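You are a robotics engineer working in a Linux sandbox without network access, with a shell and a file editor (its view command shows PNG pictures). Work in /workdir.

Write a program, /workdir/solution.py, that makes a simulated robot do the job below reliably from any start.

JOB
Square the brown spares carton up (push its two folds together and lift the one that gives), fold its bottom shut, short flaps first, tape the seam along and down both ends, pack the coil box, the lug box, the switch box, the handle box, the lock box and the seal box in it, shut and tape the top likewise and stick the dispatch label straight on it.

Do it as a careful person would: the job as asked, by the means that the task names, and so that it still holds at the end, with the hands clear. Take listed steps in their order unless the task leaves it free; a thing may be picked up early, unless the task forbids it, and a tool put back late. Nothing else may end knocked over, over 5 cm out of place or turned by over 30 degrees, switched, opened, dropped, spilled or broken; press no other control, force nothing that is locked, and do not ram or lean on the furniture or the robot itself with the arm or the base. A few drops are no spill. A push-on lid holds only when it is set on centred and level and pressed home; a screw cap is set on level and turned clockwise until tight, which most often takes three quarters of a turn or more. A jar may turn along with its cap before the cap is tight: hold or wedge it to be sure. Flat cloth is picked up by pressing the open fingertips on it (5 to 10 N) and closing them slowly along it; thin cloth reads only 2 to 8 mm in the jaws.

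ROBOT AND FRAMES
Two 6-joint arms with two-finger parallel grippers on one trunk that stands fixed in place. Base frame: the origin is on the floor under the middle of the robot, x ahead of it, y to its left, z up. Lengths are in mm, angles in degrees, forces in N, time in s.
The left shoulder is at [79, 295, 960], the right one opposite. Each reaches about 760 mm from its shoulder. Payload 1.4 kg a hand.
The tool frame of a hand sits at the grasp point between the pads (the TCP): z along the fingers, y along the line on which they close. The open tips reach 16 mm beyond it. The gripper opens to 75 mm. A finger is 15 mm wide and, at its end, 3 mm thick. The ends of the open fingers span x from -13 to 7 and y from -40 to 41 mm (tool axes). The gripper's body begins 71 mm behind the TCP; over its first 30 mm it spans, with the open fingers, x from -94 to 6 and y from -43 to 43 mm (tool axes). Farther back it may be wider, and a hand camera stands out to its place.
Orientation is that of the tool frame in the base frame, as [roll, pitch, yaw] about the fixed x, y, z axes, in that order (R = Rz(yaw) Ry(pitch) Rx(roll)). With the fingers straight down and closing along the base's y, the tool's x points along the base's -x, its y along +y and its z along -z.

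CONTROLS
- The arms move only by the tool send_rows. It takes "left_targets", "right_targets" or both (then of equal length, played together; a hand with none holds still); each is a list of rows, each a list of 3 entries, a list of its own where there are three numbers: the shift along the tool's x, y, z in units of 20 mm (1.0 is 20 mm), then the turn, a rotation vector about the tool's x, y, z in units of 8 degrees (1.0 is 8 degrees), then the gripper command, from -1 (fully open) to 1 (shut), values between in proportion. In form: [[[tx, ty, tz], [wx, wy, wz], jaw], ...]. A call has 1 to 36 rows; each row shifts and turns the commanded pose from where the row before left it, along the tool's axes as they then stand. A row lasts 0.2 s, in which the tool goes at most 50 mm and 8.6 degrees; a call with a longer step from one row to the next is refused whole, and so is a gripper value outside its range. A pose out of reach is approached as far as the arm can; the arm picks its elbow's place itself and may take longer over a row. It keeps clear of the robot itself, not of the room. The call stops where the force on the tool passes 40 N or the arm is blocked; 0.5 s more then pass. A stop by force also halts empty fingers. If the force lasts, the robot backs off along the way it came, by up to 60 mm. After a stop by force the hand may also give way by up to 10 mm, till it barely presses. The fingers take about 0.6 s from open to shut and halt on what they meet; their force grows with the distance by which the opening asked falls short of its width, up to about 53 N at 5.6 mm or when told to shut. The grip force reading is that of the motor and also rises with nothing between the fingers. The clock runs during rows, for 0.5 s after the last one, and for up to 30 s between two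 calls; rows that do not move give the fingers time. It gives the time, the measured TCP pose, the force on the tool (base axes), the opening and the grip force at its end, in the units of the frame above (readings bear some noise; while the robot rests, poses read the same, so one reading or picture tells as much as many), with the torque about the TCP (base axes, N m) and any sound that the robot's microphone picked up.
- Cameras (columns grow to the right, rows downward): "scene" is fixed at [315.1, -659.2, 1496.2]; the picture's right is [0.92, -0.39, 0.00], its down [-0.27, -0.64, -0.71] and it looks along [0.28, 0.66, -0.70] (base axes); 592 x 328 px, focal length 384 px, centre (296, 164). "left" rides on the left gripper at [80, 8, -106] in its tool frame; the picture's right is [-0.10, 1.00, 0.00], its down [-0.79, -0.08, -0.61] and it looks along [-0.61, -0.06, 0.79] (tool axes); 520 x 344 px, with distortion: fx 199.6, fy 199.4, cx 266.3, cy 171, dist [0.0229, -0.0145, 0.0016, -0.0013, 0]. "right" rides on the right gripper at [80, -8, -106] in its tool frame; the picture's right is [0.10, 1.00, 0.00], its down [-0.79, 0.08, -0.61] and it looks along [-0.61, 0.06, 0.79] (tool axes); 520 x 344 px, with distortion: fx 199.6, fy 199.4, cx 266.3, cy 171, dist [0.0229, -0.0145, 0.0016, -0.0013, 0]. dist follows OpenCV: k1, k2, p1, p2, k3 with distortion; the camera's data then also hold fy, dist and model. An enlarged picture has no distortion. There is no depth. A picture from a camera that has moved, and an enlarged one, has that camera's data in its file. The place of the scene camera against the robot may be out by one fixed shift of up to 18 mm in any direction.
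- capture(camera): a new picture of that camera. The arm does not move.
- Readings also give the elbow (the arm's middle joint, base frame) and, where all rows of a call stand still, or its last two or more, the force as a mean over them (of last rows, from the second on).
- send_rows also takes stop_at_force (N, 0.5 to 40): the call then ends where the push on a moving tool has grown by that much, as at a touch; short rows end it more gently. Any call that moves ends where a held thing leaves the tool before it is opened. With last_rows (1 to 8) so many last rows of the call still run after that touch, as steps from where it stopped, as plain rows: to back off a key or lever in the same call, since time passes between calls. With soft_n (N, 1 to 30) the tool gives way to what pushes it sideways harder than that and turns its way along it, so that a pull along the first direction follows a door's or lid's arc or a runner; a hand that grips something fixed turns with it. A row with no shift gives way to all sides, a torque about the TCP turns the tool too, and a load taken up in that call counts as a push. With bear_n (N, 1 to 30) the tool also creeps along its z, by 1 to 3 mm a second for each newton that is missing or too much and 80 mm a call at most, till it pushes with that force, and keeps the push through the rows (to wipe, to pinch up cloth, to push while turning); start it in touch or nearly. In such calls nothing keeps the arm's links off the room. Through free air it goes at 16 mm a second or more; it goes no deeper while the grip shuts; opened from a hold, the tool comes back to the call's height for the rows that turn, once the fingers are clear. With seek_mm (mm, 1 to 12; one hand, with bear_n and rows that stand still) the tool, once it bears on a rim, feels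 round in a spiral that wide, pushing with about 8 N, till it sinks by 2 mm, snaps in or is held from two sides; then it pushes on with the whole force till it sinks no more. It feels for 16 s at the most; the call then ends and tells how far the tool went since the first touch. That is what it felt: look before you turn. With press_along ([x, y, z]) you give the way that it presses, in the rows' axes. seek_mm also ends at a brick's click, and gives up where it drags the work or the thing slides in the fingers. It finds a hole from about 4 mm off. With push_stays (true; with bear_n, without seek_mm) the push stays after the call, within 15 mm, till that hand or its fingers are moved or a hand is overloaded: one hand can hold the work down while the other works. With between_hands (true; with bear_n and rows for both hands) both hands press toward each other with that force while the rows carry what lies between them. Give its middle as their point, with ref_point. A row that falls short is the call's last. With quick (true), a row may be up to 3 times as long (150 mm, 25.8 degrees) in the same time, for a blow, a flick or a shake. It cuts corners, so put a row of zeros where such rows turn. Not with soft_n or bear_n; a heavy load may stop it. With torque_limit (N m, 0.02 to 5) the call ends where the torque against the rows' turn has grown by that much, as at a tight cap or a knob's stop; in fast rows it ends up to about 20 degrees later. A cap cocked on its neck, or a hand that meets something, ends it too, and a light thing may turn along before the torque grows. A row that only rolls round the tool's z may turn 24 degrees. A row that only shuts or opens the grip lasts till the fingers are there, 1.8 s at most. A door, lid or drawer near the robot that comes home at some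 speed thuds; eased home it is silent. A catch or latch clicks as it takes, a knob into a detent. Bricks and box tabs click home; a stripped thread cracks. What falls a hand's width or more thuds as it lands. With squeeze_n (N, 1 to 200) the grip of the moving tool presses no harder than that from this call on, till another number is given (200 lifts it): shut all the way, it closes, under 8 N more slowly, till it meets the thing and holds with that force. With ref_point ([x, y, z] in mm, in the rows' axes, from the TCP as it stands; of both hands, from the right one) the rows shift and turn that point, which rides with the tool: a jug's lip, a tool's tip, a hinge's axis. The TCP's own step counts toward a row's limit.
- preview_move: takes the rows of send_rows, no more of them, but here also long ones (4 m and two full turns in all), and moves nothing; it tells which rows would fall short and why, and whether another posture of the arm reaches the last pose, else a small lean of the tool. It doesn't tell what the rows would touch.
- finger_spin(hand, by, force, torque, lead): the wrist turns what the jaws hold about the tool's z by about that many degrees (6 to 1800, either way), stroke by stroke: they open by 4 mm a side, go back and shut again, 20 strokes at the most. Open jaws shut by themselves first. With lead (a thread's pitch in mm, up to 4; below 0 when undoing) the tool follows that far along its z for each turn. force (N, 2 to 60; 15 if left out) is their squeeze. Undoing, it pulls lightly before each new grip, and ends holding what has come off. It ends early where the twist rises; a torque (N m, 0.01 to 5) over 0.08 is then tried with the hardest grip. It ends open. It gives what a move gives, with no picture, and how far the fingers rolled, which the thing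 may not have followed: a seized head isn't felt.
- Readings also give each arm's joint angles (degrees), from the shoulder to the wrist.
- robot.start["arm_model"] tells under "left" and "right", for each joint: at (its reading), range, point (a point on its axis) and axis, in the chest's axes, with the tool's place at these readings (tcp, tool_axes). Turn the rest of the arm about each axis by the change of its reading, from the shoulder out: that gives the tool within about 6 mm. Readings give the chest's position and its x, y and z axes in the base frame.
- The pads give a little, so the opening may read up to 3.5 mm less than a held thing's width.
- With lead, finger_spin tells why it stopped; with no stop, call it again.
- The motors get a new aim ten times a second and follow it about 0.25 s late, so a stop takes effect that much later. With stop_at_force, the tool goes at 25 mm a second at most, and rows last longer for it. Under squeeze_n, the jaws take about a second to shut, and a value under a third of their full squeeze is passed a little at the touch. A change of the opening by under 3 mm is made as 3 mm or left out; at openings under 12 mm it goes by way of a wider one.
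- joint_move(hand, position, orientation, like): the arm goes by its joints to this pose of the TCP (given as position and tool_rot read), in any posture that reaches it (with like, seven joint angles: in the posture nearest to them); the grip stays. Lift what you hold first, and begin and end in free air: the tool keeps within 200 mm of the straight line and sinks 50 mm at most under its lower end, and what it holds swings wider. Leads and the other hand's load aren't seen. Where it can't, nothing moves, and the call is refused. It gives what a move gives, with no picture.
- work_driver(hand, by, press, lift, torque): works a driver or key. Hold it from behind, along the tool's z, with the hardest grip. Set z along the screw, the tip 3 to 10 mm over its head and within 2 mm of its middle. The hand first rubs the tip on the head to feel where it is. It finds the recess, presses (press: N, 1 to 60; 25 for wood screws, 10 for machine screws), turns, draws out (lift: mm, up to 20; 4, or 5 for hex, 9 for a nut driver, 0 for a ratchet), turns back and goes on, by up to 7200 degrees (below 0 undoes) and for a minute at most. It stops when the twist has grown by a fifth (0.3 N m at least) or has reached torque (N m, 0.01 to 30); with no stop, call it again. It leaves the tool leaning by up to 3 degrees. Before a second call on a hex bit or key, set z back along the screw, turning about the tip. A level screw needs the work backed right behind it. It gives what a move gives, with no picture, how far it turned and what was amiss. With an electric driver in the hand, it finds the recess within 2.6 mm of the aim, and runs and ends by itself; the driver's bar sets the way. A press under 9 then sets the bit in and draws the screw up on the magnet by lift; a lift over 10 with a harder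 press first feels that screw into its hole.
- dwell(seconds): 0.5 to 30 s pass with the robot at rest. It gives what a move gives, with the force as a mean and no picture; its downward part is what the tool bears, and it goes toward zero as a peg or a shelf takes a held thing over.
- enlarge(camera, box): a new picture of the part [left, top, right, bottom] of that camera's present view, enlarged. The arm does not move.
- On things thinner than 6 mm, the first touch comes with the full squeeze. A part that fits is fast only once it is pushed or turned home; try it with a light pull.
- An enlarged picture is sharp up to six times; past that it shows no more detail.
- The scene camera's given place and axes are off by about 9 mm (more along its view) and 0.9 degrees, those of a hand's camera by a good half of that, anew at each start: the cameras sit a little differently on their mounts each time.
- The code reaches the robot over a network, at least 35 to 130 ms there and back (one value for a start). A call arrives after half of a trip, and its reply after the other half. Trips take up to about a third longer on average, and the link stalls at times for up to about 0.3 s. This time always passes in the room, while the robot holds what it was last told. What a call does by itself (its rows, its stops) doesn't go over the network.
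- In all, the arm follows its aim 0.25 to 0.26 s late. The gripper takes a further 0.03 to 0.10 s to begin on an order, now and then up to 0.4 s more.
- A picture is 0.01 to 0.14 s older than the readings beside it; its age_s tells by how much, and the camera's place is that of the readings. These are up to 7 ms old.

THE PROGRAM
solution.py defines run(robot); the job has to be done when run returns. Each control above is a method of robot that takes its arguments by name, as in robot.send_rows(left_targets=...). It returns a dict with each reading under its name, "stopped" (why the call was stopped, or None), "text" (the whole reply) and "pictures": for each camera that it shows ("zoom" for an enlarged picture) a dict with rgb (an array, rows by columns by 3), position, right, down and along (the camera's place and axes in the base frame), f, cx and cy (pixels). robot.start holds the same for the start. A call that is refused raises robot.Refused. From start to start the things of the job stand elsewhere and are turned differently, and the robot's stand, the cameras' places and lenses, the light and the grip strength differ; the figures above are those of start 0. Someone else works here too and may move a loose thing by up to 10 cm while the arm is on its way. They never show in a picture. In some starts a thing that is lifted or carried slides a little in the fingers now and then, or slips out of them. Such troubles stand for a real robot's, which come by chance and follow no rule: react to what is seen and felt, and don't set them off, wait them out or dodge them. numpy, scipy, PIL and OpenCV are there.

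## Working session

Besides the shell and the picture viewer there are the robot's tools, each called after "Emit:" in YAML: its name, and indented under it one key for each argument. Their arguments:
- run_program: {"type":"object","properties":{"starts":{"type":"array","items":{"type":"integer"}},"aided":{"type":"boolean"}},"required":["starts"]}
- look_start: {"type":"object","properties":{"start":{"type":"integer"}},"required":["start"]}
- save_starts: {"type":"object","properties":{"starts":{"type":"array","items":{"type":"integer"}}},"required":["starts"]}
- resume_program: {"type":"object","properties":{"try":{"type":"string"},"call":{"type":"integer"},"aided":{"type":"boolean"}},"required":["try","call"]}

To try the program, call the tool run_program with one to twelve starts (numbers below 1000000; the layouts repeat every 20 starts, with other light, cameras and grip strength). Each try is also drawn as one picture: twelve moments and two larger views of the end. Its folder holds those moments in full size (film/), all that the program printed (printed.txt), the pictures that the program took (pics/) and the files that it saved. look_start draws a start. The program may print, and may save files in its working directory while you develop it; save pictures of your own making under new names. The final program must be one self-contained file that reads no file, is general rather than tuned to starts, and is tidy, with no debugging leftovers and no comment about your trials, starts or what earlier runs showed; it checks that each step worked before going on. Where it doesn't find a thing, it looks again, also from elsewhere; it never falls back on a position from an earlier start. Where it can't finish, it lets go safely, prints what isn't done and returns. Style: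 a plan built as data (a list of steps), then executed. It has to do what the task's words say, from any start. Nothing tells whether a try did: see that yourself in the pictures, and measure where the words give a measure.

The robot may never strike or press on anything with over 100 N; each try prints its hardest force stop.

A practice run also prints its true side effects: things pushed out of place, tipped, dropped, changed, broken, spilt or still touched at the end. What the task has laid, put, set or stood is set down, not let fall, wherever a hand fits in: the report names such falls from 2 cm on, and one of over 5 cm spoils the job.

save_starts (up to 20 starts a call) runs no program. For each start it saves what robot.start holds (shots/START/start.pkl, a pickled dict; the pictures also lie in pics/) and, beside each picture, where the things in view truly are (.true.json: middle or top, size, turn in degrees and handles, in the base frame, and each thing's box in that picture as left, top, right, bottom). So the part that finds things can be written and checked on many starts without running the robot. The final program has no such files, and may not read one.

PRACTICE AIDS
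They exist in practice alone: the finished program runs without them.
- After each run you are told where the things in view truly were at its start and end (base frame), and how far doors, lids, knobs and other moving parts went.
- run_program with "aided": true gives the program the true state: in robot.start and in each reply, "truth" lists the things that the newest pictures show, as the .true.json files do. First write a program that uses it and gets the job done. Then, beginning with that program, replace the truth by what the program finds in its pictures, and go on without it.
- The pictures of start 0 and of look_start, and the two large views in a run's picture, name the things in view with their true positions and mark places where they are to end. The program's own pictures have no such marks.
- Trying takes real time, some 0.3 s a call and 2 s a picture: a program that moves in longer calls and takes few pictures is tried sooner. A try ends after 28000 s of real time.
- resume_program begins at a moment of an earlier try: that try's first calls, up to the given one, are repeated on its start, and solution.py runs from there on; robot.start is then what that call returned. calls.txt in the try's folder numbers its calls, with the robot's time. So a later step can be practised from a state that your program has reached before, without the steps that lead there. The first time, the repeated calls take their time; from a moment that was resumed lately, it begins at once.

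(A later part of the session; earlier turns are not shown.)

Emit:
run_program:
  starts: [92,93,94,95,96,97,98,99,100,110]
  aided: true

```text
start 92: the program ran to its end; ended at 1787 s after 1093 calls; force stops 0; side effects: none; picture: runs/098_start92/film.png
truly, at the start (base frame, mm): brown spares carton middle [490.0, -46.0, 742.0], turned -69.0 degrees; coil box middle [525.0, 384.0, 759.0], turned -177.0 degrees; brown spares carton inside top [449.0, -62.0, 818.0], turned -69.0 degrees; lug box middle [492.0, 127.0, 757.0], turned -71.0 degrees; switch box middle [548.0, 256.0, 755.0], turned -138.0 degrees; handle box middle [448.0, 239.0, 754.0], turned -12.0 degrees; lock box middle [407.0, 338.0, 753.0], turned 171.0 degrees; seal box middle [404.0, 130.0, 752.0], turned -47.0 degrees; dispatch label middle [728.0, 149.0, 815.0], turned -63.0 degrees; brown spares carton left bottom flap middle [398.0, -44.0, 748.0], turned to 0.0 degrees (shut 90.0, open 0.0); brown spares carton front bottom flap middle [407.0, -78.0, 742.0], turned to 0.0 degrees (shut 90.0, open 0.0); brown spares carton left wall middle [478.0, -14.0, 748.0], turned to 2.0 degrees (shut 90.0, open 0.0); brown spares carton left top flap middle [557.0, 17.0, 748.0], turned to 0.0 degrees (shut 90.0, open 0.0); brown spares carton back bottom flap middle [460.0, -218.0, 751.0], turned to 0.0 degrees (shut 90.0, open 0.0); brown spares carton front top flap middle [573.0, -15.0, 742.0], turned to 0.0 degrees (shut 90.0, open 0.0); brown spares carton back wall middle [543.0, -187.0, 751.0], turned to 178.0 degrees (shut 90.0, open 0.0)
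truly, at the end (base frame, mm): brown spares carton middle [470.0, -67.0, 792.0], turned -34.0 degrees; seal box middle [512.0, -151.0, 759.0], turned -123.0 degrees; dispatch label middle [450.0, -105.0, 845.0], turned -124.0 degrees; brown spares carton back top flap middle [411.0, -166.0, 843.0], turned to 90.3 degrees (shut 90.0, open 0.0); brown spares carton back wall middle [390.0, -197.0, 792.0], turned to 92.5 degrees (shut 90.0, open 0.0); brown spares carton left top flap middle [370.0, -90.0, 839.0], turned to 89.9 degrees (shut 90.0, open 0.0); brown spares carton right top flap middle [490.0, -175.0, 839.0], turned to 89.9 degrees (shut 90.0, open 0.0); brown spares carton front top flap middle [449.0, -98.0, 843.0], turned to 90.2 degrees (shut 90.0, open 0.0); brown spares carton left wall middle [337.0, -70.0, 792.0], turned to 87.5 degrees (shut 90.0, open 0.0); brown spares carton back bottom flap middle [411.0, -166.0, 742.0], turned to 90.0 degrees (shut 90.0, open 0.0); brown spares carton left bottom flap middle [370.0, -90.0, 745.0], turned to 89.7 degrees (shut 90.0, open 0.0); brown spares carton right wall middle [523.0, -195.0, 792.0], turned to 87.5 degrees (shut 90.0, open 0.0)
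truly, parts that move: brown spares carton left bottom flap turns from 90 (shut) to 0 (open) degrees: 0 at the start, 0 to 149.5 on the way, 89.7 at the end; brown spares carton front bottom flap turns from 90 (shut) to 0 (open) degrees: 0 at the start, -1.6 to 90.4 on the way, 90 at the end; brown spares carton left wall turns from 90 (shut) to 0 (open) degrees: 2 at the start, 2 to 101.9 on the way, 87.5 at the end; brown spares carton left top flap turns from 90 (shut) to 0 (open) degrees: 0 at the start, -2.1 to 143.7 on the way, 89.9 at the end; brown spares carton back bottom flap turns from 90 (shut) to 0 (open) degrees: 0 at the start, -1.5 to 90.3 on the way, 90 at the end; brown spares carton front top flap turns from 90 (shut) to 0 (open) degrees: 0 at the start, 0 to 90.3 on the way, 90.2 at the end; brown spares carton back wall turns from 90 (shut) to 0 (open) degrees: 178 at the start, 45 to 178 on the way, 92.5 at the end; brown spares carton right bottom flap turns from 90 (shut) to 0 (open) degrees: -0 at the start, -0.1 to 148.1 on the way, 89.7 at the end

start 93: the program ran to its end; ended at 2089 s after 1283 calls; force stops 0; side effects: none; picture: runs/098_start93/film.png
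truly, at the start (base frame, mm): brown spares carton middle [369.0, -158.0, 742.0], turned -60.0 degrees; coil box middle [457.0, 143.0, 759.0], turned -106.0 degrees; brown spares carton inside top [331.0, -180.0, 818.0], turned -60.0 degrees; lug box middle [435.0, 38.0, 757.0], turned 57.0 degrees; switch box middle [475.0, 289.0, 755.0], turned 173.0 degrees; handle box middle [325.0, 190.0, 754.0], turned -96.0 degrees; lock box middle [343.0, 90.0, 753.0], turned -64.0 degrees; seal box middle [387.0, 319.0, 752.0], turned -119.0 degrees; dispatch label middle [604.0, 102.0, 815.0], turned -106.0 degrees; brown spares carton left bottom flap middle [278.0, -170.0, 748.0], turned to 0.0 degrees (shut 90.0, open 0.0); brown spares carton front bottom flap middle [292.0, -202.0, 742.0], turned to 0.0 degrees (shut 90.0, open 0.0); brown spares carton left wall middle [352.0, -128.0, 748.0], turned to 2.0 degrees (shut 90.0, open 0.0); brown spares carton left top flap middle [425.0, -85.0, 748.0], turned to 0.0 degrees (shut 90.0, open 0.0); brown spares carton back bottom flap middle [367.0, -332.0, 751.0], turned to 0.0 degrees (shut 90.0, open 0.0); brown spares carton front top flap middle [446.0, -114.0, 742.0], turned to 0.0 degrees (shut 90.0, open 0.0); brown spares carton back wall middle [444.0, -288.0, 751.0], turned to 178.0 degrees (shut 90.0, open 0.0)
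truly, at the end (base frame, mm): brown spares carton middle [469.0, -71.0, 792.0], turned -35.0 degrees; seal box middle [512.0, -155.0, 759.0], turned -125.0 degrees; dispatch label middle [448.0, -111.0, 845.0], turned -127.0 degrees; brown spares carton back top flap middle [408.0, -169.0, 843.0], turned to 90.3 degrees (shut 90.0, open 0.0); brown spares carton back wall middle [386.0, -201.0, 792.0], turned to 92.6 degrees (shut 90.0, open 0.0); brown spares carton left top flap middle [368.0, -92.0, 839.0], turned to 90.0 degrees (shut 90.0, open 0.0); brown spares carton right top flap middle [487.0, -179.0, 839.0], turned to 90.0 degrees (shut 90.0, open 0.0); brown spares carton front top flap middle [447.0, -102.0, 843.0], turned to 90.2 degrees (shut 90.0, open 0.0); brown spares carton left wall middle [336.0, -72.0, 792.0], turned to 87.4 degrees (shut 90.0, open 0.0); brown spares carton back bottom flap middle [408.0, -169.0, 742.0], turned to 90.0 degrees (shut 90.0, open 0.0); brown spares carton left bottom flap middle [368.0, -92.0, 745.0], turned to 89.7 degrees (shut 90.0, open 0.0); brown spares carton right wall middle [519.0, -200.0, 792.0], turned to 87.4 degrees (shut 90.0, open 0.0)
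truly, parts that move: brown spares carton left bottom flap turns from 90 (shut) to 0 (open) degrees: 0 at the start, 0 to 150.6 on the way, 89.7 at the end; brown spares carton front bottom flap turns from 90 (shut) to 0 (open) degrees: 0 at the start, 0 to 90.4 on the way, 90 at the end; brown spares carton left wall turns from 90 (shut) to 0 (open) degrees: 2 at the start, 2 to 101 on the way, 87.4 at the end; brown spares carton left top flap turns from 90 (shut) to 0 (open) degrees: 0 at the start, -1.8 to 143.5 on the way, 90 at the end; brown spares carton back bottom flap turns from 90 (shut) to 0 (open) degrees: 0 at the start, 0 to 90.3 on the way, 90 at the end; brown spares carton front top flap turns from 90 (shut) to 0 (open) degrees: 0 at the start, 0 to 90.3 on the way, 90.2 at the end; brown spares carton back wall turns from 90 (shut) to 0 (open) degrees: 178 at the start, 45 to 178 on the way, 92.6 at the end; brown spares carton back top flap turns from 90 (shut) to 0 (open) degrees: 0 at the start, 0 to 90.3 on the way, 90.3 at the end

start 94: the program ran to its end; ended at 1370 s after 786 calls; force stops 0; side effects: lug box was let fall 5 cm into its place; picture: runs/098_start94/film.png
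truly, at the start (base frame, mm): coil box middle [500.0, 120.0, 759.0], turned 128.0 degrees; brown spares carton inside top [382.0, -296.0, 818.0], turned -61.0 degrees; lug box middle [437.0, -27.0, 757.0], turned 172.0 degrees; switch box middle [543.0, -96.0, 755.0], turned -101.0 degrees; handle box middle [387.0, 205.0, 754.0], turned -132.0 degrees; lock box middle [412.0, 78.0, 753.0], turned -88.0 degrees; seal box middle [340.0, 52.0, 752.0], turned -103.0 degrees; dispatch label middle [651.0, -3.0, 815.0], turned -99.0 degrees; brown spares carton left bottom flap middle [330.0, -284.0, 748.0], turned to 0.0 degrees (shut 90.0, open 0.0); brown spares carton front bottom flap middle [343.0, -317.0, 742.0], turned to 0.0 degrees (shut 90.0, open 0.0); brown spares carton left wall middle [404.0, -243.0, 748.0], turned to 2.0 degrees (shut 90.0, open 0.0); brown spares carton back bottom flap middle [416.0, -448.0, 751.0], turned to 0.0 degrees (shut 90.0, open 0.0); brown spares carton left top flap middle [479.0, -203.0, 748.0], turned to 0.0 degrees (shut 90.0, open 0.0); brown spares carton front top flap middle [499.0, -231.0, 742.0], turned to 0.0 degrees (shut 90.0, open 0.0); brown spares carton back wall middle [493.0, -406.0, 751.0], turned to 178.0 degrees (shut 90.0, open 0.0); brown spares carton back top flap middle [571.0, -363.0, 751.0], turned to 0.0 degrees (shut 90.0, open 0.0)
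truly, at the end (base frame, mm): brown spares carton middle [482.0, -146.0, 792.0], turned -91.0 degrees; coil box middle [378.0, -144.0, 763.0], turned -179.0 degrees; lug box middle [417.0, 241.0, 773.0], turned 156.0 degrees; switch box middle [578.0, 195.0, 755.0], turned 180.0 degrees; handle box middle [386.0, 204.0, 754.0], turned -132.0 degrees; lock box middle [478.0, 220.0, 753.0], turned -142.0 degrees; seal box middle [351.0, 146.0, 752.0], turned 138.0 degrees; dispatch label middle [651.0, -3.0, 815.0], turned -99.0 degrees; brown spares carton back top flap middle [328.0, -144.0, 881.0], turned to -0.5 degrees (shut 90.0, open 0.0); brown spares carton right top flap middle [404.0, -257.0, 877.0], turned to -0.0 degrees (shut 90.0, open 0.0); brown spares carton left top flap middle [407.0, -33.0, 877.0], turned to 0.0 degrees (shut 90.0, open 0.0); brown spares carton back wall middle [328.0, -144.0, 792.0], turned to 90.7 degrees (shut 90.0, open 0.0); brown spares carton right wall middle [403.0, -257.0, 792.0], turned to 89.3 degrees (shut 90.0, open 0.0); brown spares carton front top flap middle [482.0, -146.0, 881.0], turned to 0.2 degrees (shut 90.0, open 0.0); brown spares carton left wall middle [407.0, -33.0, 792.0], turned to 89.3 degrees (shut 90.0, open 0.0); brown spares carton right bottom flap middle [404.0, -219.0, 746.0], turned to 91.2 degrees (shut 90.0, open 0.0)
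truly, parts that move: brown spares carton left bottom flap turns from 90 (shut) to 0 (open) degrees: 0 at the start, 0 to 158.3 on the way, 92.7 at the end; brown spares carton front bottom flap turns from 90 (shut) to 0 (open) degrees: 0 at the start, -9.5 to 90.7 on the way, 90.4 at the end; brown spares carton left wall turns from 90 (shut) to 0 (open) degrees: 2 at the start, 2 to 102.2 on the way, 89.3 at the end; brown spares carton back bottom flap turns from 90 (shut) to 0 (open) degrees: 0 at the start, -9.7 to 90.6 on the way, 90.4 at the end; brown spares carton left top flap turns from 90 (shut) to 0 (open) degrees: 0 at the start, 0 to 0 on the way, 0 at the end; brown spares carton front top flap turns from 90 (shut) to 0 (open) degrees: 0 at the start, -0.7 to 1.9 on the way, 0.2 at the end; brown spares carton back wall turns from 90 (shut) to 0 (open) degrees: 178 at the start, 45 to 178 on the way, 90.7 at the end; brown spares carton back top flap turns from 90 (shut) to 0 (open) degrees: 0 at the start, -0.5 to 2.3 on the way, -0.5 at the end
FAILED 20 pack the lug box

start 95: the program ran to its end; ended at 1902 s after 1134 calls; force stops 0; side effects: none; picture: runs/098_start95/film.png
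truly, at the start (base frame, mm): brown spares carton middle [453.0, -165.0, 742.0], turned -52.0 degrees; coil box middle [468.0, 75.0, 759.0], turned -20.0 degrees; brown spares carton inside top [418.0, -193.0, 818.0], turned -52.0 degrees; lug box middle [542.0, 210.0, 757.0], turned -63.0 degrees; switch box middle [376.0, 252.0, 755.0], turned 102.0 degrees; handle box middle [361.0, 168.0, 754.0], turned 17.0 degrees; lock box middle [692.0, -45.0, 753.0], turned -144.0 degrees; seal box middle [358.0, 5.0, 752.0], turned -2.0 degrees; dispatch label middle [654.0, 73.0, 815.0], turned -72.0 degrees; brown spares carton left bottom flap middle [365.0, -190.0, 748.0], turned to 0.0 degrees (shut 90.0, open 0.0); brown spares carton front bottom flap middle [383.0, -220.0, 742.0], turned to 0.0 degrees (shut 90.0, open 0.0); brown spares carton left wall middle [432.0, -138.0, 748.0], turned to 2.0 degrees (shut 90.0, open 0.0); brown spares carton back bottom flap middle [476.0, -338.0, 751.0], turned to 0.0 degrees (shut 90.0, open 0.0); brown spares carton left top flap middle [498.0, -85.0, 748.0], turned to 0.0 degrees (shut 90.0, open 0.0); brown spares carton front top flap middle [523.0, -110.0, 742.0], turned to 0.0 degrees (shut 90.0, open 0.0); brown spares carton back wall middle [546.0, -283.0, 751.0], turned to 178.0 degrees (shut 90.0, open 0.0)
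truly, at the end (base frame, mm): brown spares carton middle [463.0, -78.0, 792.0], turned -34.0 degrees; seal box middle [504.0, -159.0, 759.0], turned 57.0 degrees; dispatch label middle [440.0, -115.0, 845.0], turned -127.0 degrees; brown spares carton back top flap middle [396.0, -173.0, 843.0], turned to 90.3 degrees (shut 90.0, open 0.0); brown spares carton left top flap middle [358.0, -101.0, 839.0], turned to 90.0 degrees (shut 90.0, open 0.0); brown spares carton back wall middle [375.0, -204.0, 792.0], turned to 89.3 degrees (shut 90.0, open 0.0); brown spares carton left wall middle [326.0, -79.0, 792.0], turned to 90.7 degrees (shut 90.0, open 0.0); brown spares carton front top flap middle [441.0, -110.0, 843.0], turned to 90.2 degrees (shut 90.0, open 0.0); brown spares carton right top flap middle [480.0, -182.0, 839.0], turned to 90.0 degrees (shut 90.0, open 0.0); brown spares carton back bottom flap middle [396.0, -173.0, 742.0], turned to 90.0 degrees (shut 90.0, open 0.0); brown spares carton right wall middle [512.0, -204.0, 792.0], turned to 90.7 degrees (shut 90.0, open 0.0)
truly, parts that move: brown spares carton left bottom flap turns from 90 (shut) to 0 (open) degrees: 0 at the start, 0 to 149.3 on the way, 89.7 at the end; brown spares carton front bottom flap turns from 90 (shut) to 0 (open) degrees: 0 at the start, 0 to 90.4 on the way, 90 at the end; brown spares carton left wall turns from 90 (shut) to 0 (open) degrees: 2 at the start, 2 to 101.8 on the way, 90.7 at the end; brown spares carton back bottom flap turns from 90 (shut) to 0 (open) degrees: 0 at the start, 0 to 90.4 on the way, 90 at the end; brown spares carton left top flap turns from 90 (shut) to 0 (open) degrees: 0 at the start, -0.2 to 143.6 on the way, 90 at the end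; brown spares carton front top flap turns from 90 (shut) to 0 (open) degrees: 0 at the start, 0 to 90.3 on the way, 90.2 at the end; brown spares carton back wall turns from 90 (shut) to 0 (open) degrees: 178 at the start, 45 to 178 on the way, 89.3 at the end; brown spares carton back top flap turns from 90 (shut) to 0 (open) degrees: 0 at the start, 0 to 90.3 on the way, 90.3 at the end

start 96: the program ran to its end; ended at 1973 s after 1191 calls; force stops 0; side effects: none; picture: runs/098_start96/film.png
truly, at the start (base frame, mm): brown spares carton middle [464.0, -155.0, 742.0], turned -75.0 degrees; coil box middle [353.0, 147.0, 759.0], turned -43.0 degrees; brown spares carton inside top [421.0, -166.0, 818.0], turned -75.0 degrees; lug box middle [633.0, -68.0, 757.0], turned -168.0 degrees; switch box middle [626.0, 253.0, 755.0], turned -7.0 degrees; handle box middle [536.0, 66.0, 754.0], turned 10.0 degrees; lock box middle [410.0, 17.0, 753.0], turned 170.0 degrees; seal box middle [458.0, 133.0, 752.0], turned -40.0 degrees; dispatch label middle [657.0, 107.0, 815.0], turned -112.0 degrees; brown spares carton left bottom flap middle [373.0, -143.0, 748.0], turned to 0.0 degrees (shut 90.0, open 0.0); brown spares carton front bottom flap middle [378.0, -178.0, 742.0], turned to 0.0 degrees (shut 90.0, open 0.0); brown spares carton left wall middle [455.0, -121.0, 748.0], turned to 2.0 degrees (shut 90.0, open 0.0); brown spares carton back bottom flap middle [417.0, -323.0, 751.0], turned to 0.0 degrees (shut 90.0, open 0.0); brown spares carton right bottom flap middle [429.0, -356.0, 744.0], turned to -0.0 degrees (shut 90.0, open 0.0); brown spares carton back wall middle [503.0, -300.0, 751.0], turned to 178.0 degrees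 (shut 90.0, open 0.0); brown spares carton left top flap middle [537.0, -99.0, 748.0], turned to 0.0 degrees (shut 90.0, open 0.0)
truly, at the end (base frame, mm): brown spares carton middle [464.0, -68.0, 792.0], turned -35.0 degrees; dispatch label middle [445.0, -107.0, 845.0], turned -125.0 degrees; brown spares carton back top flap middle [403.0, -166.0, 843.0], turned to 90.3 degrees (shut 90.0, open 0.0); brown spares carton back wall middle [381.0, -197.0, 792.0], turned to 92.6 degrees (shut 90.0, open 0.0); brown spares carton left top flap middle [363.0, -89.0, 839.0], turned to 90.0 degrees (shut 90.0, open 0.0); brown spares carton right top flap middle [482.0, -176.0, 839.0], turned to 90.0 degrees (shut 90.0, open 0.0); brown spares carton front top flap middle [442.0, -99.0, 843.0], turned to 90.2 degrees (shut 90.0, open 0.0); brown spares carton left wall middle [331.0, -68.0, 792.0], turned to 87.4 degrees (shut 90.0, open 0.0); brown spares carton right wall middle [514.0, -197.0, 792.0], turned to 87.4 degrees (shut 90.0, open 0.0); brown spares carton right bottom flap middle [482.0, -176.0, 745.0], turned to 89.7 degrees (shut 90.0, open 0.0)
truly, parts that move: brown spares carton left bottom flap turns from 90 (shut) to 0 (open) degrees: 0 at the start, 0 to 154.7 on the way, 89.7 at the end; brown spares carton front bottom flap turns from 90 (shut) to 0 (open) degrees: 0 at the start, 0 to 90.4 on the way, 90 at the end; brown spares carton left wall turns from 90 (shut) to 0 (open) degrees: 2 at the start, 2 to 101.9 on the way, 87.4 at the end; brown spares carton back bottom flap turns from 90 (shut) to 0 (open) degrees: 0 at the start, 0 to 90.3 on the way, 90 at the end; brown spares carton right bottom flap turns from 90 (shut) to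 0 (open) degrees: -0 at the start, -0 to 148.3 on the way, 89.7 at the end; brown spares carton back wall turns from 90 (shut) to 0 (open) degrees: 178 at the start, 45 to 178 on the way, 92.6 at the end; brown spares carton left top flap turns from 90 (shut) to 0 (open) degrees: 0 at the start, -2.3 to 143.6 on the way, 90 at the end; brown spares carton front top flap turns from 90 (shut) to 0 (open) degrees: 0 at the start, 0 to 90.3 on the way, 90.2 at the end

start 97: the program ran to its end; ended at 2369 s after 1484 calls; force stops 0; side effects: none; picture: runs/098_start97/film.png
truly, at the start (base frame, mm): coil box middle [439.0, 109.0, 759.0], turned -83.0 degrees; brown spares carton inside top [502.0, -186.0, 818.0], turned -73.0 degrees; lug box middle [462.0, 319.0, 757.0], turned -174.0 degrees; switch box middle [587.0, 48.0, 755.0], turned -154.0 degrees; handle box middle [381.0, 214.0, 754.0], turned -18.0 degrees; lock box middle [396.0, -28.0, 753.0], turned 14.0 degrees; seal box middle [356.0, 93.0, 752.0], turned 95.0 degrees; dispatch label middle [600.0, 205.0, 815.0], turned -76.0 degrees; brown spares carton left bottom flap middle [453.0, -164.0, 748.0], turned to 0.0 degrees (shut 90.0, open 0.0); brown spares carton front bottom flap middle [459.0, -199.0, 742.0], turned to 0.0 degrees (shut 90.0, open 0.0); brown spares carton left wall middle [534.0, -140.0, 748.0], turned to 2.0 degrees (shut 90.0, open 0.0); brown spares carton back bottom flap middle [503.0, -343.0, 751.0], turned to 0.0 degrees (shut 90.0, open 0.0); brown spares carton left top flap middle [616.0, -115.0, 748.0], turned to 0.0 degrees (shut 90.0, open 0.0); brown spares carton right bottom flap middle [517.0, -375.0, 744.0], turned to -0.0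 degrees (shut 90.0, open 0.0); label feeder middle [626.0, 211.0, 777.0], turned -76.0 degrees; brown spares carton front top flap middle [629.0, -148.0, 742.0], turned to 0.0 degrees (shut 90.0, open 0.0)
truly, at the end (base frame, mm): brown spares carton middle [459.0, -70.0, 792.0], turned -34.0 degrees; seal box middle [502.0, -157.0, 759.0], turned -125.0 degrees; dispatch label middle [435.0, -115.0, 845.0], turned -123.0 degrees; brown spares carton back top flap middle [399.0, -169.0, 843.0], turned to 90.2 degrees (shut 90.0, open 0.0); brown spares carton back wall middle [378.0, -201.0, 792.0], turned to 92.6 degrees (shut 90.0, open 0.0); brown spares carton left top flap middle [358.0, -92.0, 839.0], turned to 89.9 degrees (shut 90.0, open 0.0); brown spares carton right top flap middle [478.0, -178.0, 839.0], turned to 89.9 degrees (shut 90.0, open 0.0); brown spares carton front top flap middle [438.0, -102.0, 843.0], turned to 90.1 degrees (shut 90.0, open 0.0); brown spares carton left wall middle [326.0, -72.0, 792.0], turned to 87.4 degrees (shut 90.0, open 0.0); brown spares carton left bottom flap middle [358.0, -92.0, 745.0], turned to 89.7 degrees (shut 90.0, open 0.0); brown spares carton right wall middle [511.0, -198.0, 792.0], turned to 87.4 degrees (shut 90.0, open 0.0)
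truly, parts that move: brown spares carton left bottom flap turns from 90 (shut) to 0 (open) degrees: 0 at the start, 0 to 151.6 on the way, 89.7 at the end; brown spares carton front bottom flap turns from 90 (shut) to 0 (open) degrees: 0 at the start, 0 to 90.4 on the way, 90 at the end; brown spares carton left wall turns from 90 (shut) to 0 (open) degrees: 2 at the start, 2 to 100.7 on the way, 87.4 at the end; brown spares carton back bottom flap turns from 90 (shut) to 0 (open) degrees: 0 at the start, 0 to 90.3 on the way, 90 at the end; brown spares carton left top flap turns from 90 (shut) to 0 (open) degrees: 0 at the start, -1.5 to 143.6 on the way, 89.9 at the end; brown spares carton right bottom flap turns from 90 (shut) to 0 (open) degrees: -0 at the start, -0 to 148.2 on the way, 89.7 at the end; brown spares carton front top flap turns from 90 (shut) to 0 (open) degrees: 0 at the start, 0 to 90.3 on the way, 90.1 at the end; brown spares carton back wall turns from 90 (shut) to 0 (open) degrees: 178 at the start, 45 to 178 on the way, 92.6 at the end

start 98: the program ran to its end; ended at 1849 s after 1147 calls; force stops 1, the hardest at 40 N; side effects: none; picture: runs/098_start98/film.png
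truly, at the start (base frame, mm): brown spares carton middle [504.0, -191.0, 742.0], turned -93.0 degrees; coil box middle [515.0, 125.0, 759.0], turned -159.0 degrees; brown spares carton inside top [459.0, -189.0, 818.0], turned -93.0 degrees; lug box middle [670.0, 185.0, 757.0], turned 63.0 degrees; switch box middle [425.0, 175.0, 755.0], turned -39.0 degrees; handle box middle [622.0, 1.0, 754.0], turned 22.0 degrees; lock box middle [422.0, 70.0, 753.0], turned 39.0 degrees; seal box middle [525.0, 10.0, 752.0], turned 61.0 degrees; dispatch label middle [711.0, 37.0, 815.0], turned -87.0 degrees; brown spares carton front bottom flap middle [415.0, -187.0, 742.0], turned to 0.0 degrees (shut 90.0, open 0.0); brown spares carton left bottom flap middle [421.0, -152.0, 748.0], turned to 0.0 degrees (shut 90.0, open 0.0); brown spares carton back bottom flap middle [408.0, -337.0, 751.0], turned to 0.0 degrees (shut 90.0, open 0.0); brown spares carton left wall middle [506.0, -156.0, 748.0], turned to 2.0 degrees (shut 90.0, open 0.0); brown spares carton back wall middle [496.0, -341.0, 751.0], turned to 178.0 degrees (shut 90.0, open 0.0); brown spares carton left top flap middle [590.0, -160.0, 748.0], turned to 0.0 degrees (shut 90.0, open 0.0); brown spares carton front top flap middle [593.0, -196.0, 742.0], turned to 0.0 degrees (shut 90.0, open 0.0)
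truly, at the end (base frame, mm): brown spares carton middle [479.0, -73.0, 792.0], turned -34.0 degrees; seal box middle [520.0, -155.0, 759.0], turned 57.0 degrees; dispatch label middle [461.0, -102.0, 845.0], turned -124.0 degrees; brown spares carton back top flap middle [415.0, -169.0, 843.0], turned to 90.3 degrees (shut 90.0, open 0.0); brown spares carton left top flap middle [376.0, -96.0, 839.0], turned to 90.0 degrees (shut 90.0, open 0.0); brown spares carton back wall middle [394.0, -201.0, 792.0], turned to 90.4 degrees (shut 90.0, open 0.0); brown spares carton left wall middle [344.0, -75.0, 792.0], turned to 89.6 degrees (shut 90.0, open 0.0); brown spares carton front top flap middle [458.0, -105.0, 843.0], turned to 90.2 degrees (shut 90.0, open 0.0); brown spares carton right top flap middle [498.0, -179.0, 839.0], turned to 90.1 degrees (shut 90.0, open 0.0); brown spares carton right wall middle [529.0, -200.0, 792.0], turned to 89.6 degrees (shut 90.0, open 0.0)
truly, parts that move: brown spares carton front bottom flap turns from 90 (shut) to 0 (open) degrees: 0 at the start, 0 to 90.4 on the way, 90 at the end; brown spares carton left bottom flap turns from 90 (shut) to 0 (open) degrees: 0 at the start, 0 to 150.3 on the way, 89.7 at the end; brown spares carton back bottom flap turns from 90 (shut) to 0 (open) degrees: 0 at the start, 0 to 90.4 on the way, 90 at the end; brown spares carton left wall turns from 90 (shut) to 0 (open) degrees: 2 at the start, 2 to 103.5 on the way, 89.6 at the end; brown spares carton back wall turns from 90 (shut) to 0 (open) degrees: 178 at the start, 45 to 178 on the way, 90.4 at the end; brown spares carton left top flap turns from 90 (shut) to 0 (open) degrees: 0 at the start, 0 to 143.5 on the way, 90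 at the end; brown spares carton front top flap turns from 90 (shut) to 0 (open) degrees: 0 at the start, -0.3 to 90.3 on the way, 90.2 at the end; brown spares carton back top flap turns from 90 (shut) to 0 (open) degrees: 0 at the start, -0.4 to 90.3 on the way, 90.3 at the end

start 99: the program ran to its end; ended at 1907 s after 1124 calls; force stops 0; side effects: none; picture: runs/098_start99/film.png
truly, at the start (base frame, mm): brown spares carton middle [412.0, -77.0, 742.0], turned -75.0 degrees; coil box middle [507.0, 230.0, 759.0], turned 13.0 degrees; brown spares carton inside top [369.0, -88.0, 818.0], turned -75.0 degrees; lug box middle [433.0, 352.0, 757.0], turned 109.0 degrees; switch box middle [623.0, 252.0, 755.0], turned -62.0 degrees; handle box middle [352.0, 271.0, 754.0], turned -2.0 degrees; lock box middle [515.0, 114.0, 753.0], turned -55.0 degrees; seal box middle [368.0, 113.0, 752.0], turned 112.0 degrees; dispatch label middle [630.0, 122.0, 815.0], turned -92.0 degrees; brown spares carton left bottom flap middle [321.0, -64.0, 748.0], turned to 0.0 degrees (shut 90.0, open 0.0); brown spares carton front bottom flap middle [326.0, -99.0, 742.0], turned to 0.0 degrees (shut 90.0, open 0.0); brown spares carton left wall middle [403.0, -43.0, 748.0], turned to 2.0 degrees (shut 90.0, open 0.0); brown spares carton back bottom flap middle [364.0, -244.0, 751.0], turned to 0.0 degrees (shut 90.0, open 0.0); brown spares carton back wall middle [450.0, -222.0, 751.0], turned to 178.0 degrees (shut 90.0, open 0.0); brown spares carton left top flap middle [485.0, -21.0, 748.0], turned to 0.0 degrees (shut 90.0, open 0.0); brown spares carton front top flap middle [498.0, -54.0, 742.0], turned to 0.0 degrees (shut 90.0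, open 0.0)
truly, at the end (base frame, mm): brown spares carton middle [470.0, -77.0, 792.0], turned -34.0 degrees; seal box middle [507.0, -159.0, 759.0], turned -123.0 degrees; dispatch label middle [444.0, -108.0, 845.0], turned -124.0 degrees; brown spares carton back top flap middle [405.0, -173.0, 843.0], turned to 90.2 degrees (shut 90.0, open 0.0); brown spares carton left top flap middle [365.0, -99.0, 839.0], turned to 89.9 degrees (shut 90.0, open 0.0); brown spares carton back wall middle [383.0, -204.0, 792.0], turned to 90.1 degrees (shut 90.0, open 0.0); brown spares carton right top flap middle [487.0, -182.0, 839.0], turned to 89.9 degrees (shut 90.0, open 0.0); brown spares carton front top flap middle [448.0, -109.0, 843.0], turned to 90.2 degrees (shut 90.0, open 0.0); brown spares carton left wall middle [334.0, -78.0, 792.0], turned to 89.9 degrees (shut 90.0, open 0.0); brown spares carton left bottom flap middle [365.0, -99.0, 745.0], turned to 89.7 degrees (shut 90.0, open 0.0); brown spares carton right wall middle [519.0, -203.0, 792.0], turned to 89.9 degrees (shut 90.0, open 0.0)
truly, parts that move: brown spares carton left bottom flap turns from 90 (shut) to 0 (open) degrees: 0 at the start, 0 to 152.5 on the way, 89.7 at the end; brown spares carton front bottom flap turns from 90 (shut) to 0 (open) degrees: 0 at the start, -2.3 to 90.5 on the way, 90 at the end; brown spares carton left wall turns from 90 (shut) to 0 (open) degrees: 2 at the start, 2 to 103.1 on the way, 89.9 at the end; brown spares carton back bottom flap turns from 90 (shut) to 0 (open) degrees: 0 at the start, -2.4 to 90.5 on the way, 90 at the end; brown spares carton back wall turns from 90 (shut) to 0 (open) degrees: 178 at the start, 45 to 178 on the way, 90.1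 at the end; brown spares carton left top flap turns from 90 (shut) to 0 (open) degrees: 0 at the start, 0 to 143.4 on the way, 89.9 at the end; brown spares carton front top flap turns from 90 (shut) to 0 (open) degrees: 0 at the start, 0 to 90.3 on the way, 90.2 at the end; brown spares carton back top flap turns from 90 (shut) to 0 (open) degrees: 0 at the start, 0 to 90.3 on the way, 90.2 at the end

start 100: the program ran to its end; ended at 1768 s after 1097 calls; force stops 0; side effects: none; picture: runs/098_start100/film.png
truly, at the start (base frame, mm): brown spares carton middle [493.0, -65.0, 742.0], turned -75.0 degrees; coil box middle [620.0, 199.0, 759.0], turned -93.0 degrees; brown spares carton inside top [450.0, -76.0, 818.0], turned -75.0 degrees; lug box middle [615.0, 103.0, 757.0], turned 108.0 degrees; switch box middle [524.0, 132.0, 755.0], turned -177.0 degrees; handle box middle [436.0, 208.0, 754.0], turned -80.0 degrees; lock box middle [573.0, 320.0, 753.0], turned -13.0 degrees; seal box middle [492.0, 302.0, 752.0], turned -3.0 degrees; dispatch label middle [725.0, 154.0, 815.0], turned -79.0 degrees; brown spares carton front bottom flap middle [407.0, -88.0, 742.0], turned to 0.0 degrees (shut 90.0, open 0.0); brown spares carton left bottom flap middle [402.0, -53.0, 748.0], turned to 0.0 degrees (shut 90.0, open 0.0); brown spares carton back bottom flap middle [445.0, -233.0, 751.0], turned to 0.0 degrees (shut 90.0, open 0.0); brown spares carton left wall middle [484.0, -31.0, 748.0], turned to 2.0 degrees (shut 90.0, open 0.0); brown spares carton back wall middle [531.0, -210.0, 751.0], turned to 178.0 degrees (shut 90.0, open 0.0); brown spares carton left top flap middle [567.0, -10.0, 748.0], turned to 0.0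 degrees (shut 90.0, open 0.0); brown spares carton front top flap middle [579.0, -43.0, 742.0], turned to 0.0 degrees (shut 90.0, open 0.0)
truly, at the end (base frame, mm): brown spares carton middle [476.0, -72.0, 792.0], turned -35.0 degrees; seal box middle [516.0, -155.0, 759.0], turned -123.0 degrees; dispatch label middle [458.0, -112.0, 845.0], turned -125.0 degrees; brown spares carton back top flap middle [413.0, -168.0, 843.0], turned to 90.3 degrees (shut 90.0, open 0.0); brown spares carton back wall middle [391.0, -200.0, 792.0], turned to 91.5 degrees (shut 90.0, open 0.0); brown spares carton left top flap middle [373.0, -93.0, 839.0], turned to 90.0 degrees (shut 90.0, open 0.0); brown spares carton right top flap middle [493.0, -179.0, 839.0], turned to 90.3 degrees (shut 90.0, open 0.0); brown spares carton front top flap middle [454.0, -103.0, 843.0], turned to 90.2 degrees (shut 90.0, open 0.0); brown spares carton left wall middle [342.0, -72.0, 792.0], turned to 88.5 degrees (shut 90.0, open 0.0); brown spares carton right wall middle [525.0, -200.0, 792.0], turned to 88.5 degrees (shut 90.0, open 0.0)
truly, parts that move: brown spares carton front bottom flap turns from 90 (shut) to 0 (open) degrees: 0 at the start, 0 to 90.4 on the way, 90 at the end; brown spares carton left bottom flap turns from 90 (shut) to 0 (open) degrees: 0 at the start, 0 to 150.1 on the way, 89.7 at the end; brown spares carton back bottom flap turns from 90 (shut) to 0 (open) degrees: 0 at the start, 0 to 90.4 on the way, 90 at the end; brown spares carton left wall turns from 90 (shut) to 0 (open) degrees: 2 at the start, 2 to 101.5 on the way, 88.5 at the end; brown spares carton back wall turns from 90 (shut) to 0 (open) degrees: 178 at the start, 45 to 178 on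 the way, 91.5 at the end; brown spares carton left top flap turns from 90 (shut) to 0 (open) degrees: 0 at the start, -1.5 to 143.6 on the way, 90 at the end; brown spares carton front top flap turns from 90 (shut) to 0 (open) degrees: 0 at the start, 0 to 90.3 on the way, 90.2 at the end; brown spares carton back top flap turns from 90 (shut) to 0 (open) degrees: 0 at the start, -0.6 to 90.3 on the way, 90.3 at the end

start 110: the program ran to its end; ended at 1871 s after 1136 calls; force stops 0; side effects: none; picture: runs/098_start110/film.png
truly, at the start (base frame, mm): brown spares carton middle [419.0, -220.0, 742.0], turned -73.0 degrees; coil box middle [455.0, 224.0, 759.0], turned -151.0 degrees; brown spares carton inside top [376.0, -233.0, 818.0], turned -73.0 degrees; lug box middle [335.0, 205.0, 757.0], turned 51.0 degrees; switch box middle [329.0, -35.0, 755.0], turned 64.0 degrees; handle box middle [565.0, 228.0, 754.0], turned 178.0 degrees; lock box middle [326.0, 67.0, 753.0], turned -156.0 degrees; seal box middle [410.0, -6.0, 752.0], turned 52.0 degrees; dispatch label middle [556.0, 57.0, 815.0], turned -76.0 degrees; brown spares carton left bottom flap middle [327.0, -211.0, 748.0], turned to 0.0 degrees (shut 90.0, open 0.0); brown spares carton front bottom flap middle [334.0, -246.0, 742.0], turned to 0.0 degrees (shut 90.0, open 0.0); brown spares carton left wall middle [409.0, -187.0, 748.0], turned to 2.0 degrees (shut 90.0, open 0.0); label feeder middle [581.0, 63.0, 777.0], turned -76.0 degrees; brown spares carton back bottom flap middle [377.0, -389.0, 751.0], turned to 0.0 degrees (shut 90.0, open 0.0); brown spares carton back wall middle [462.0, -364.0, 751.0], turned to 178.0 degrees (shut 90.0, open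 0.0); brown spares carton left top flap middle [490.0, -162.0, 748.0], turned to 0.0 degrees (shut 90.0, open 0.0)
truly, at the end (base frame, mm): brown spares carton middle [480.0, -77.0, 792.0], turned -35.0 degrees; seal box middle [513.0, -160.0, 759.0], turned -125.0 degrees; dispatch label middle [455.0, -117.0, 845.0], turned -125.0 degrees; brown spares carton back top flap middle [419.0, -175.0, 843.0], turned to 90.2 degrees (shut 90.0, open 0.0); brown spares carton back wall middle [397.0, -206.0, 792.0], turned to 92.5 degrees (shut 90.0, open 0.0); brown spares carton left top flap middle [379.0, -98.0, 839.0], turned to 89.9 degrees (shut 90.0, open 0.0); brown spares carton right top flap middle [498.0, -185.0, 839.0], turned to 89.9 degrees (shut 90.0, open 0.0); brown spares carton front top flap middle [458.0, -108.0, 843.0], turned to 90.2 degrees (shut 90.0, open 0.0); brown spares carton left wall middle [347.0, -77.0, 792.0], turned to 87.5 degrees (shut 90.0, open 0.0); brown spares carton back bottom flap middle [419.0, -175.0, 742.0], turned to 90.0 degrees (shut 90.0, open 0.0); brown spares carton right wall middle [530.0, -206.0, 792.0], turned to 87.5 degrees (shut 90.0, open 0.0); label feeder middle [581.0, 63.0, 777.0], turned -76.0 degrees
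truly, parts that move: brown spares carton left bottom flap turns from 90 (shut) to 0 (open) degrees: 0 at the start, 0 to 154.9 on the way, 89.7 at the end; brown spares carton front bottom flap turns from 90 (shut) to 0 (open) degrees: 0 at the start, -2.4 to 90.4 on the way, 90 at the end; brown spares carton left wall turns from 90 (shut) to 0 (open) degrees: 2 at the start, 2 to 101.5 on the way, 87.5 at the end; brown spares carton back bottom flap turns from 90 (shut) to 0 (open) degrees: 0 at the start, -2.5 to 90.3 on the way, 90 at the end; brown spares carton back wall turns from 90 (shut) to 0 (open) degrees: 178 at the start, 45 to 178 on the way, 92.5 at the end; brown spares carton left top flap turns from 90 (shut) to 0 (open) degrees: 0 at the start, -1.1 to 143.5 on the way, 89.9 at the end; brown spares carton front top flap turns from 90 (shut) to 0 (open) degrees: 0 at the start, 0 to 90.3 on the way, 90.2 at the end; brown spares carton back top flap turns from 90 (shut) to 0 (open) degrees: 0 at the start, 0 to 90.3 on the way, 90.2 at the end
```

```bash
cd /workdir/dev; W=190 N=60 ./sm 098_start94 | grep -v "seen\|NOT OK"; grep -h "passed its limit" /workdir/runs/098_start98/log.txt | grep EXC | cut -c1-40,170-300; cat src/50_boxes.py
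```

```text
# 098_start94
== 2 slide the flat carton into reach  #134
== 2 slide the flat carton into reach AGAIN 1 #149
== 2 slide the flat carton into reach AGAIN 2 #163
== 15 lay the tape gun down  #438
  !! 441 866.5 {'stopped': 'stopped in row 7 (right hand): the held thing left the tool; the commanded pose is now the measured one'}
   EXC act Trouble('stopped in row 7 (right hand): the held thing left the tool; the commanded pose is now the measured one') #443 ['lay_gun_down', 'put_gun', 'swing', 'swing', 'send']
== 15 lay the tape gun down  #452
== 15 lay the tape gun down AGAIN 1 #486
== 20 pack the lug box  #645
  !! 661 1246.4 {'stopped': 'stopped in row 7 (left hand): the held thing left the tool; the commanded pose is now the measured one'}
   EXC act Trouble('stopped in row 7 (left hand): the held thing left the tool; the commanded pose is now the measured one') #663 ['pack', 'move_box', 'set_box_down', 'put_box', 'begin', 'sw
== 20 pack the lug box  #675
   EXC act Trouble('there is no way to take the lug box') #681 ['pack', 'move_box', 'pick_box', 'needed']
   boxes off [('lug', '(0,2,16)')]
== 20 pack the lug box AGAIN 1 #690
   EXC act Trouble('there is no way to take the lug box') #696 ['pack', 'move_box', 'pick_box', 'needed']
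   boxes off [('lug', '(2,2,16)')]
== 20 pack the lug box AGAIN 2 #722
   EXC act Trouble('there is no way to take the lug box') #728 ['pack', 'move_box', 'pick_box', 'needed']
   boxes off [('lug', '(1,0,16)')]
== 20 pack the lug box AGAIN 3 #739
   EXC act Trouble('there is no way to take the lug box') #745 ['pack', 'move_box', 'pick_box', 'needed']
   boxes off [('lug', '(0,-1,16)')]
== 20 pack the lug box AGAIN 4 #756
   EXC act Trouble('there is no way to take the lug box') #762 ['pack', 'move_box', 'pick_box', 'needed']
   boxes off [('lug', '(2,-1,16)')]
== 20 pack the lug box AGAIN 5 #771
   EXC act Trouble('there is no way to take the lug box') #777 ['pack', 'move_box', 'pick_box', 'needed']
   boxes off [('lug', '(0,-1,16)')]
FAILED
   EXC act Trouble('stopped in row 9 (rioverbend', 'follow', 'move', 'send']
# ------------------------------------------------------------------------------------------------------- boxes

BOX_SQUEEZE = 12


class HeldBox(NamedTuple):
    """A box in the jaws: the way by which it was taken, how it stood, and its foot in the tool frame."""
    name: str
    way: Way
    stood: Cuboid
    foot: Pose


def note_boxes(job, views, names=BOXES):
    """Bring the places of the boxes on the table up to date."""
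    cells = np.stack([MAP_X, MAP_Y, np.full_like(MAP_X, TABLE + 20), np.zeros_like(MAP_X)], axis=-1)[:, :, None]
    fixtures = [block for name in ('gun', 'feeder', 'card') if name in job.things for block in job.things[name].blocks()]
    region = (clearance(cells, fixtures) > 15) & (MAP_X > job.edge) & (MAP_X < job.things['card'].x)
    region &= (MAP_Y < job.left_end - 5) & (MAP_Y > job.gun_place.y + 150)
    for name in names:
        elsewhere = name in job.packed or any(arm.load.box and arm.load.box.name == name for arm in job.arms)
        known = job.things.pop(name, None)
        likelihood, shape = (1 + (remoteness(known) < 130), known.size) if known else (1, None)
        box = None if elsewhere else find_box(views, name, likelihood * region, screen=job.carton.hull, shape=shape)
        if box:
            job.things[name] = box


def grasps(arm, box, leans=(0, 10, 20, 30, 40, 50, 60), tilts=(0, -8, 8, -16, 16)):
    """Ways to come down on a box, best with the first lean; their note is the width that the jaws will meet."""
    for quarter, lean, tilt, play in itertools.product(range(4), leans, tilts, (22, 13)):
        width, heading = box.size[1 - quarter % 2], box.yaw + 90 * quarter
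        if width + play <= OPEN:
            R = fingers(heading, lean) @ spin(X, tilt)
            point = box.foot(spin(Z, 90 * quarter) @ (-min(lean, 40) / 5, 0, max(box.size[2] - 7 - lean / 12, 16)))
            grasp = Aim.at(point, R, part=TIP - 9 * Z)
            cost = 0.3 * abs(lean - leans[0]) / np.ptp(leans) + abs(tilt) / 25 + 0.3 * (play < 20) + 0.2 * (width > min(box.size[:2]))
            yield Way(arm, [grasp.shifted(50 * Z - 20 * R[:, 2]), grasp], width + play, cost, width)


def every_grasp(job, box):
    return [way for arm in job.arms for way in grasps(arm, box)]


def locate_box(job, name):
    """Look for a box on the table: where it was, and then from other sides."""
    if name in job.things:
        note_boxes(job, job.look(job.things[name], 130), [name])
    views = []
    for q in SURVEY[[7, 0, 4, 6]]:
        if name not in job.things:
            job.rest(job.right)
            job.swing(job.left, mirrored(job.left, q))
            views += [job.cameras.take(camera) for camera in (None, *job.arms)]
            note_boxes(job, views, [name])
    if name not in job.things:
        raise Trouble(f'the {name} box is not in view')
    return job.things[name]


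def pick_box(job, name, ways_to):
    """Take a box up in the best of the ways that `ways_to` gives; gives the arm that holds it."""
    for _ in range(4):
        planned = job.things[name]
        way = needed(job.choose(ways_to(planned), [name]), f'take the {name} box')
        job.begin(way)
        box = locate_box(job, name)
        box = replace(box, yaw=planned.yaw + wrap(box.yaw - planned.yaw, 180))
        if box.size == planned.size and box.is_near(planned, 12, 10) and way.arm.is_at(way.aims[0]):
            break
    else:
        raise Trouble(f'the {name} box does not stay in place')
    arm, (above, grasp) = way.arm, (Aim(box.foot @ planned.foot.inverse() @ aim.pose) for aim in way.aims)
    job.rig.move({arm: [above, above.towards(grasp, 0.6)]})
    job.rig.settle(arm)
    job.rig.move({arm: [grasp]}, 12)
    support = box_evidence([job.cameras.take(arm)], name).support(box)
    log('   between',support) if support<.85 else 0
    if support < 0.6 - 0.1 * job.attempt:
        job.rig.move({arm: [above]}, 20)
        raise Trouble(f'the {name} box is not between the jaws')
    if not -5 < job.rig.grip(arm, 0, BOX_SQUEEZE) - way.note < 9:
        job.rig.grip(arm, way.gap)
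        raise Trouble(f'the jaws missed the {name} box')
    tool = arm.pose
    level = Pose(grasp.pose.p, tool.R @ spin(X, atan(tool.R[2, 1], -tool.R[2, 2])))
    held = level.inverse() @ box.foot
    corners = held(np.stack(grid((-0.27, 0.27), (-0.3, 0.3), [0.5]), axis=-1) * box.size)
    arm.load = Load(tuple((*corner, box.size[2] / 2 + 2) for corner in corners), box=HeldBox(name, way, box, held))
    del job.things[name]
    job.rig.move({arm: [above]}, 20)
    return arm


def put_box(job, way, tolerance=np.inf):
    """Set the held box down at the last aim of a way, let go and draw back along it."""
    arm, down = way.arm, way.aims[-1]
    job.begin(way)
    try:
        for aims in filter(None, (way.aims[1:-1], [down.shifted(12 * Z)])):
            job.rig.move({arm: aims}, 18)
            job.rig.settle(arm)
        job.rig.move({arm: [down._replace(force=-1.0 * Z)]}, 8)
        if job.rig.opening(arm) < 15:
            raise Trouble('the box has slipped out of the jaws')
        if arm.pose.p[2] > down.pose.p[2] + tolerance:
            raise Trouble('the box has met something on its way down')
        job.rig.grip(arm, way.gap)
        arm.load = Load()
    finally:
        higher = [aim for aim in way.aims[:0:-1] if aim.pose.p[2] > arm.aim.pose.p[2]]
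        job.rig.move({arm: higher + way.aims[:1]}, 20)


def merits_at(job, name, way, foot, feet):
    """The merit that a way to the box with a given foot would have if the box stood at each of an array of feet."""
    def moved(chosen):
        places = Pose(feet.p[chosen], feet.R[chosen]) @ foot.inverse()
        return way._replace(aims=[Aim(places @ aim.pose) for aim in way.aims])

    ease = np.zeros(len(feet.p))
    reached = way.arm.margin(moved(slice(None)).joints()).min(axis=0) > 6
    ease[reached] = job.rate(moved(reached), [name], [])
    return np.where(ease > 0, ease - way.cost, -99)


def free_places(job, name, box):
    """Feet for a box with room for the fingers around it, and how well each would do for packing it from there."""
    x, y = grid(np.arange(job.edge + 45, job.edge + 330, 25), np.arange(job.left_end - 45, -120, -25))
    balls = np.stack([x, y, np.full_like(x, TABLE + 15), np.full_like(x, norm(vec(*box.size[:2])) / 2)], axis=-1)[:, None]
    room = clearance(balls, job.obstacles(name))
    spots, yaw = grid(np.flatnonzero(room > 8), np.arange(0, 360, 20))
    feet = Pose(balls[spots, 0, :3] - 15 * Z, spin(Z, yaw))
    onward = np.max([merits_at(job, name, way, box.foot, feet) for way in packing_grasps(job, name, box, [0])], axis=0)
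    worth = np.clip(onward, -0.3, 0.8) + np.minimum(room[spots], 28) / 50 - norm(feet.p[:, :2] - (job.edge + 60, 100)) / 400
    unfit = (clearance(balls[spots], work_zone(job)) < 3) | is_remote(job, feet.p + 15 * X)
    return feet, worth - 3 * unfit * job.carton.lying


def set_box_down(job, arm):
    """Set the box that a hand holds on the best place of the table."""
    name, taken, box, held = arm.load.box
    feet, worth = free_places(job, name, box)

    def way_to(place):
        down = Aim(place.foot @ held.inverse())
        return taken._replace(aims=[down.shifted(55 * Z), down])

    merits = worth + merits_at(job, name, way_to(box), box.foot, feet)
    if merits.max(initial=-99) > -50:
        (x, y, _), R = feet.p[merits.argmax()], feet.R[merits.argmax()]
        box = box.moved_to(x, y, atan(R[1, 0], R[0, 0]))
    put_box(job, way_to(box))
    job.things[name] = box
    job.rest(arm)


def move_box(job, name):
    """Move a box to where it is out of the way and handier for packing."""
    def ways_to(box):
        feet, worth = free_places(job, name, box)
        rated = [(job.merit([way], [name]), way) for way in every_grasp(job, box)]
        best = -50
        for merit, way in sorted(rated, key=lambda pair: -pair[0]):
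            if merit + worth.max(initial=-99) > best + 0.3:
                onward = np.max(worth + merits_at(job, name, way._replace(cost=1), box.foot, feet))
                best = max(best, merit + onward)
                yield way._replace(cost=way.cost - onward)

    set_box_down(job, pick_box(job, name, ways_to))


def flattening_ways(job, name):
    """Ways for a fingertip to lean a box that is on a narrow side over onto a broad one."""
    box = job.things[name]
    thickness, _, height = box.size
    for arm, turn, lean in itertools.product(job.arms, (0, 180), (0, 20, 35, 50)):
        edge = box.foot @ Pose(R=spin(Z, turn)) @ Pose(thickness / 2 * X)
        flat = Cuboid(*edge(height / 2 * X)[:2], box.yaw, box.size[::-1])
        room = min(flat.room(job.obstacles(name)), flat.x - job.edge - 35, job.left_end - flat.y - 35, 30)
        course = ((-thickness - 15, height + 40), (-thickness - 15, height - 11), (-thickness, height - 11),
                  (-thickness / 2, height - 4), (height / 3, height - 6), (height / 3, height + 40))
        if room > 5:
            R = fingers(bearing(arm, box.foot.p), lean)
            yield Way(arm, [Aim.against(edge((x, 0, z)), R, edge.R[:, 0]) for x, z in course], cost=lean / 100 - room / 50)


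def lay_box_flat(job, name):
    """A box that has tumbled onto a narrow side would be in the way of the flaps."""
    for _ in range(3):
        way = locate_box(job, name).size != BOXES[name][1] and job.choose(flattening_ways(job, name), [name])
        if not way:
            return
        job.begin(way)
        job.follow([way], 1, speed=6)
        job.rest(way.arm)


def is_remote(job, points):
    """Whether places are beyond the left hand's reach, so that the standing carton would cut them off."""
    return norm((points - job.left.base)[..., :2]) > 615


def boxes_in_the_way(job):
    def has_to_go(name, box):
        if is_remote(job, box.foot.p) and job.merit(every_grasp(job, box), [name]) > -9:
            return True
        return box.room(work_zone(job)) < 0

    return sorted((name for name in BOXES if has_to_go(name, job.things[name])), key=lambda name: job.things[name].x)


def work_zone(job):
    """The room that the carton and the left hand need."""
    opening = job.stations['opening']
    shapes = [(slid(job.carton, opening, share), 8) for share in (0.25, 0.5, 0.75)]
    shapes += [(shape, 22) for shape in (opening.bent(130), *job.stations.values())]
    return [Block(shape.hull.pose, shape.hull.half + margin) for shape, margin in shapes]


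def make_room(job):
    for _ in BOXES:
        for name in boxes_in_the_way(job)[:1]:
            move_box(job, name)


def room_made(job):
    job.rest()
    note_boxes(job, [job.cameras.take(camera) for camera in (None, *job.arms)])
    for name in BOXES.keys() - job.things.keys():
        locate_box(job, name)
    return not boxes_in_the_way(job)
```

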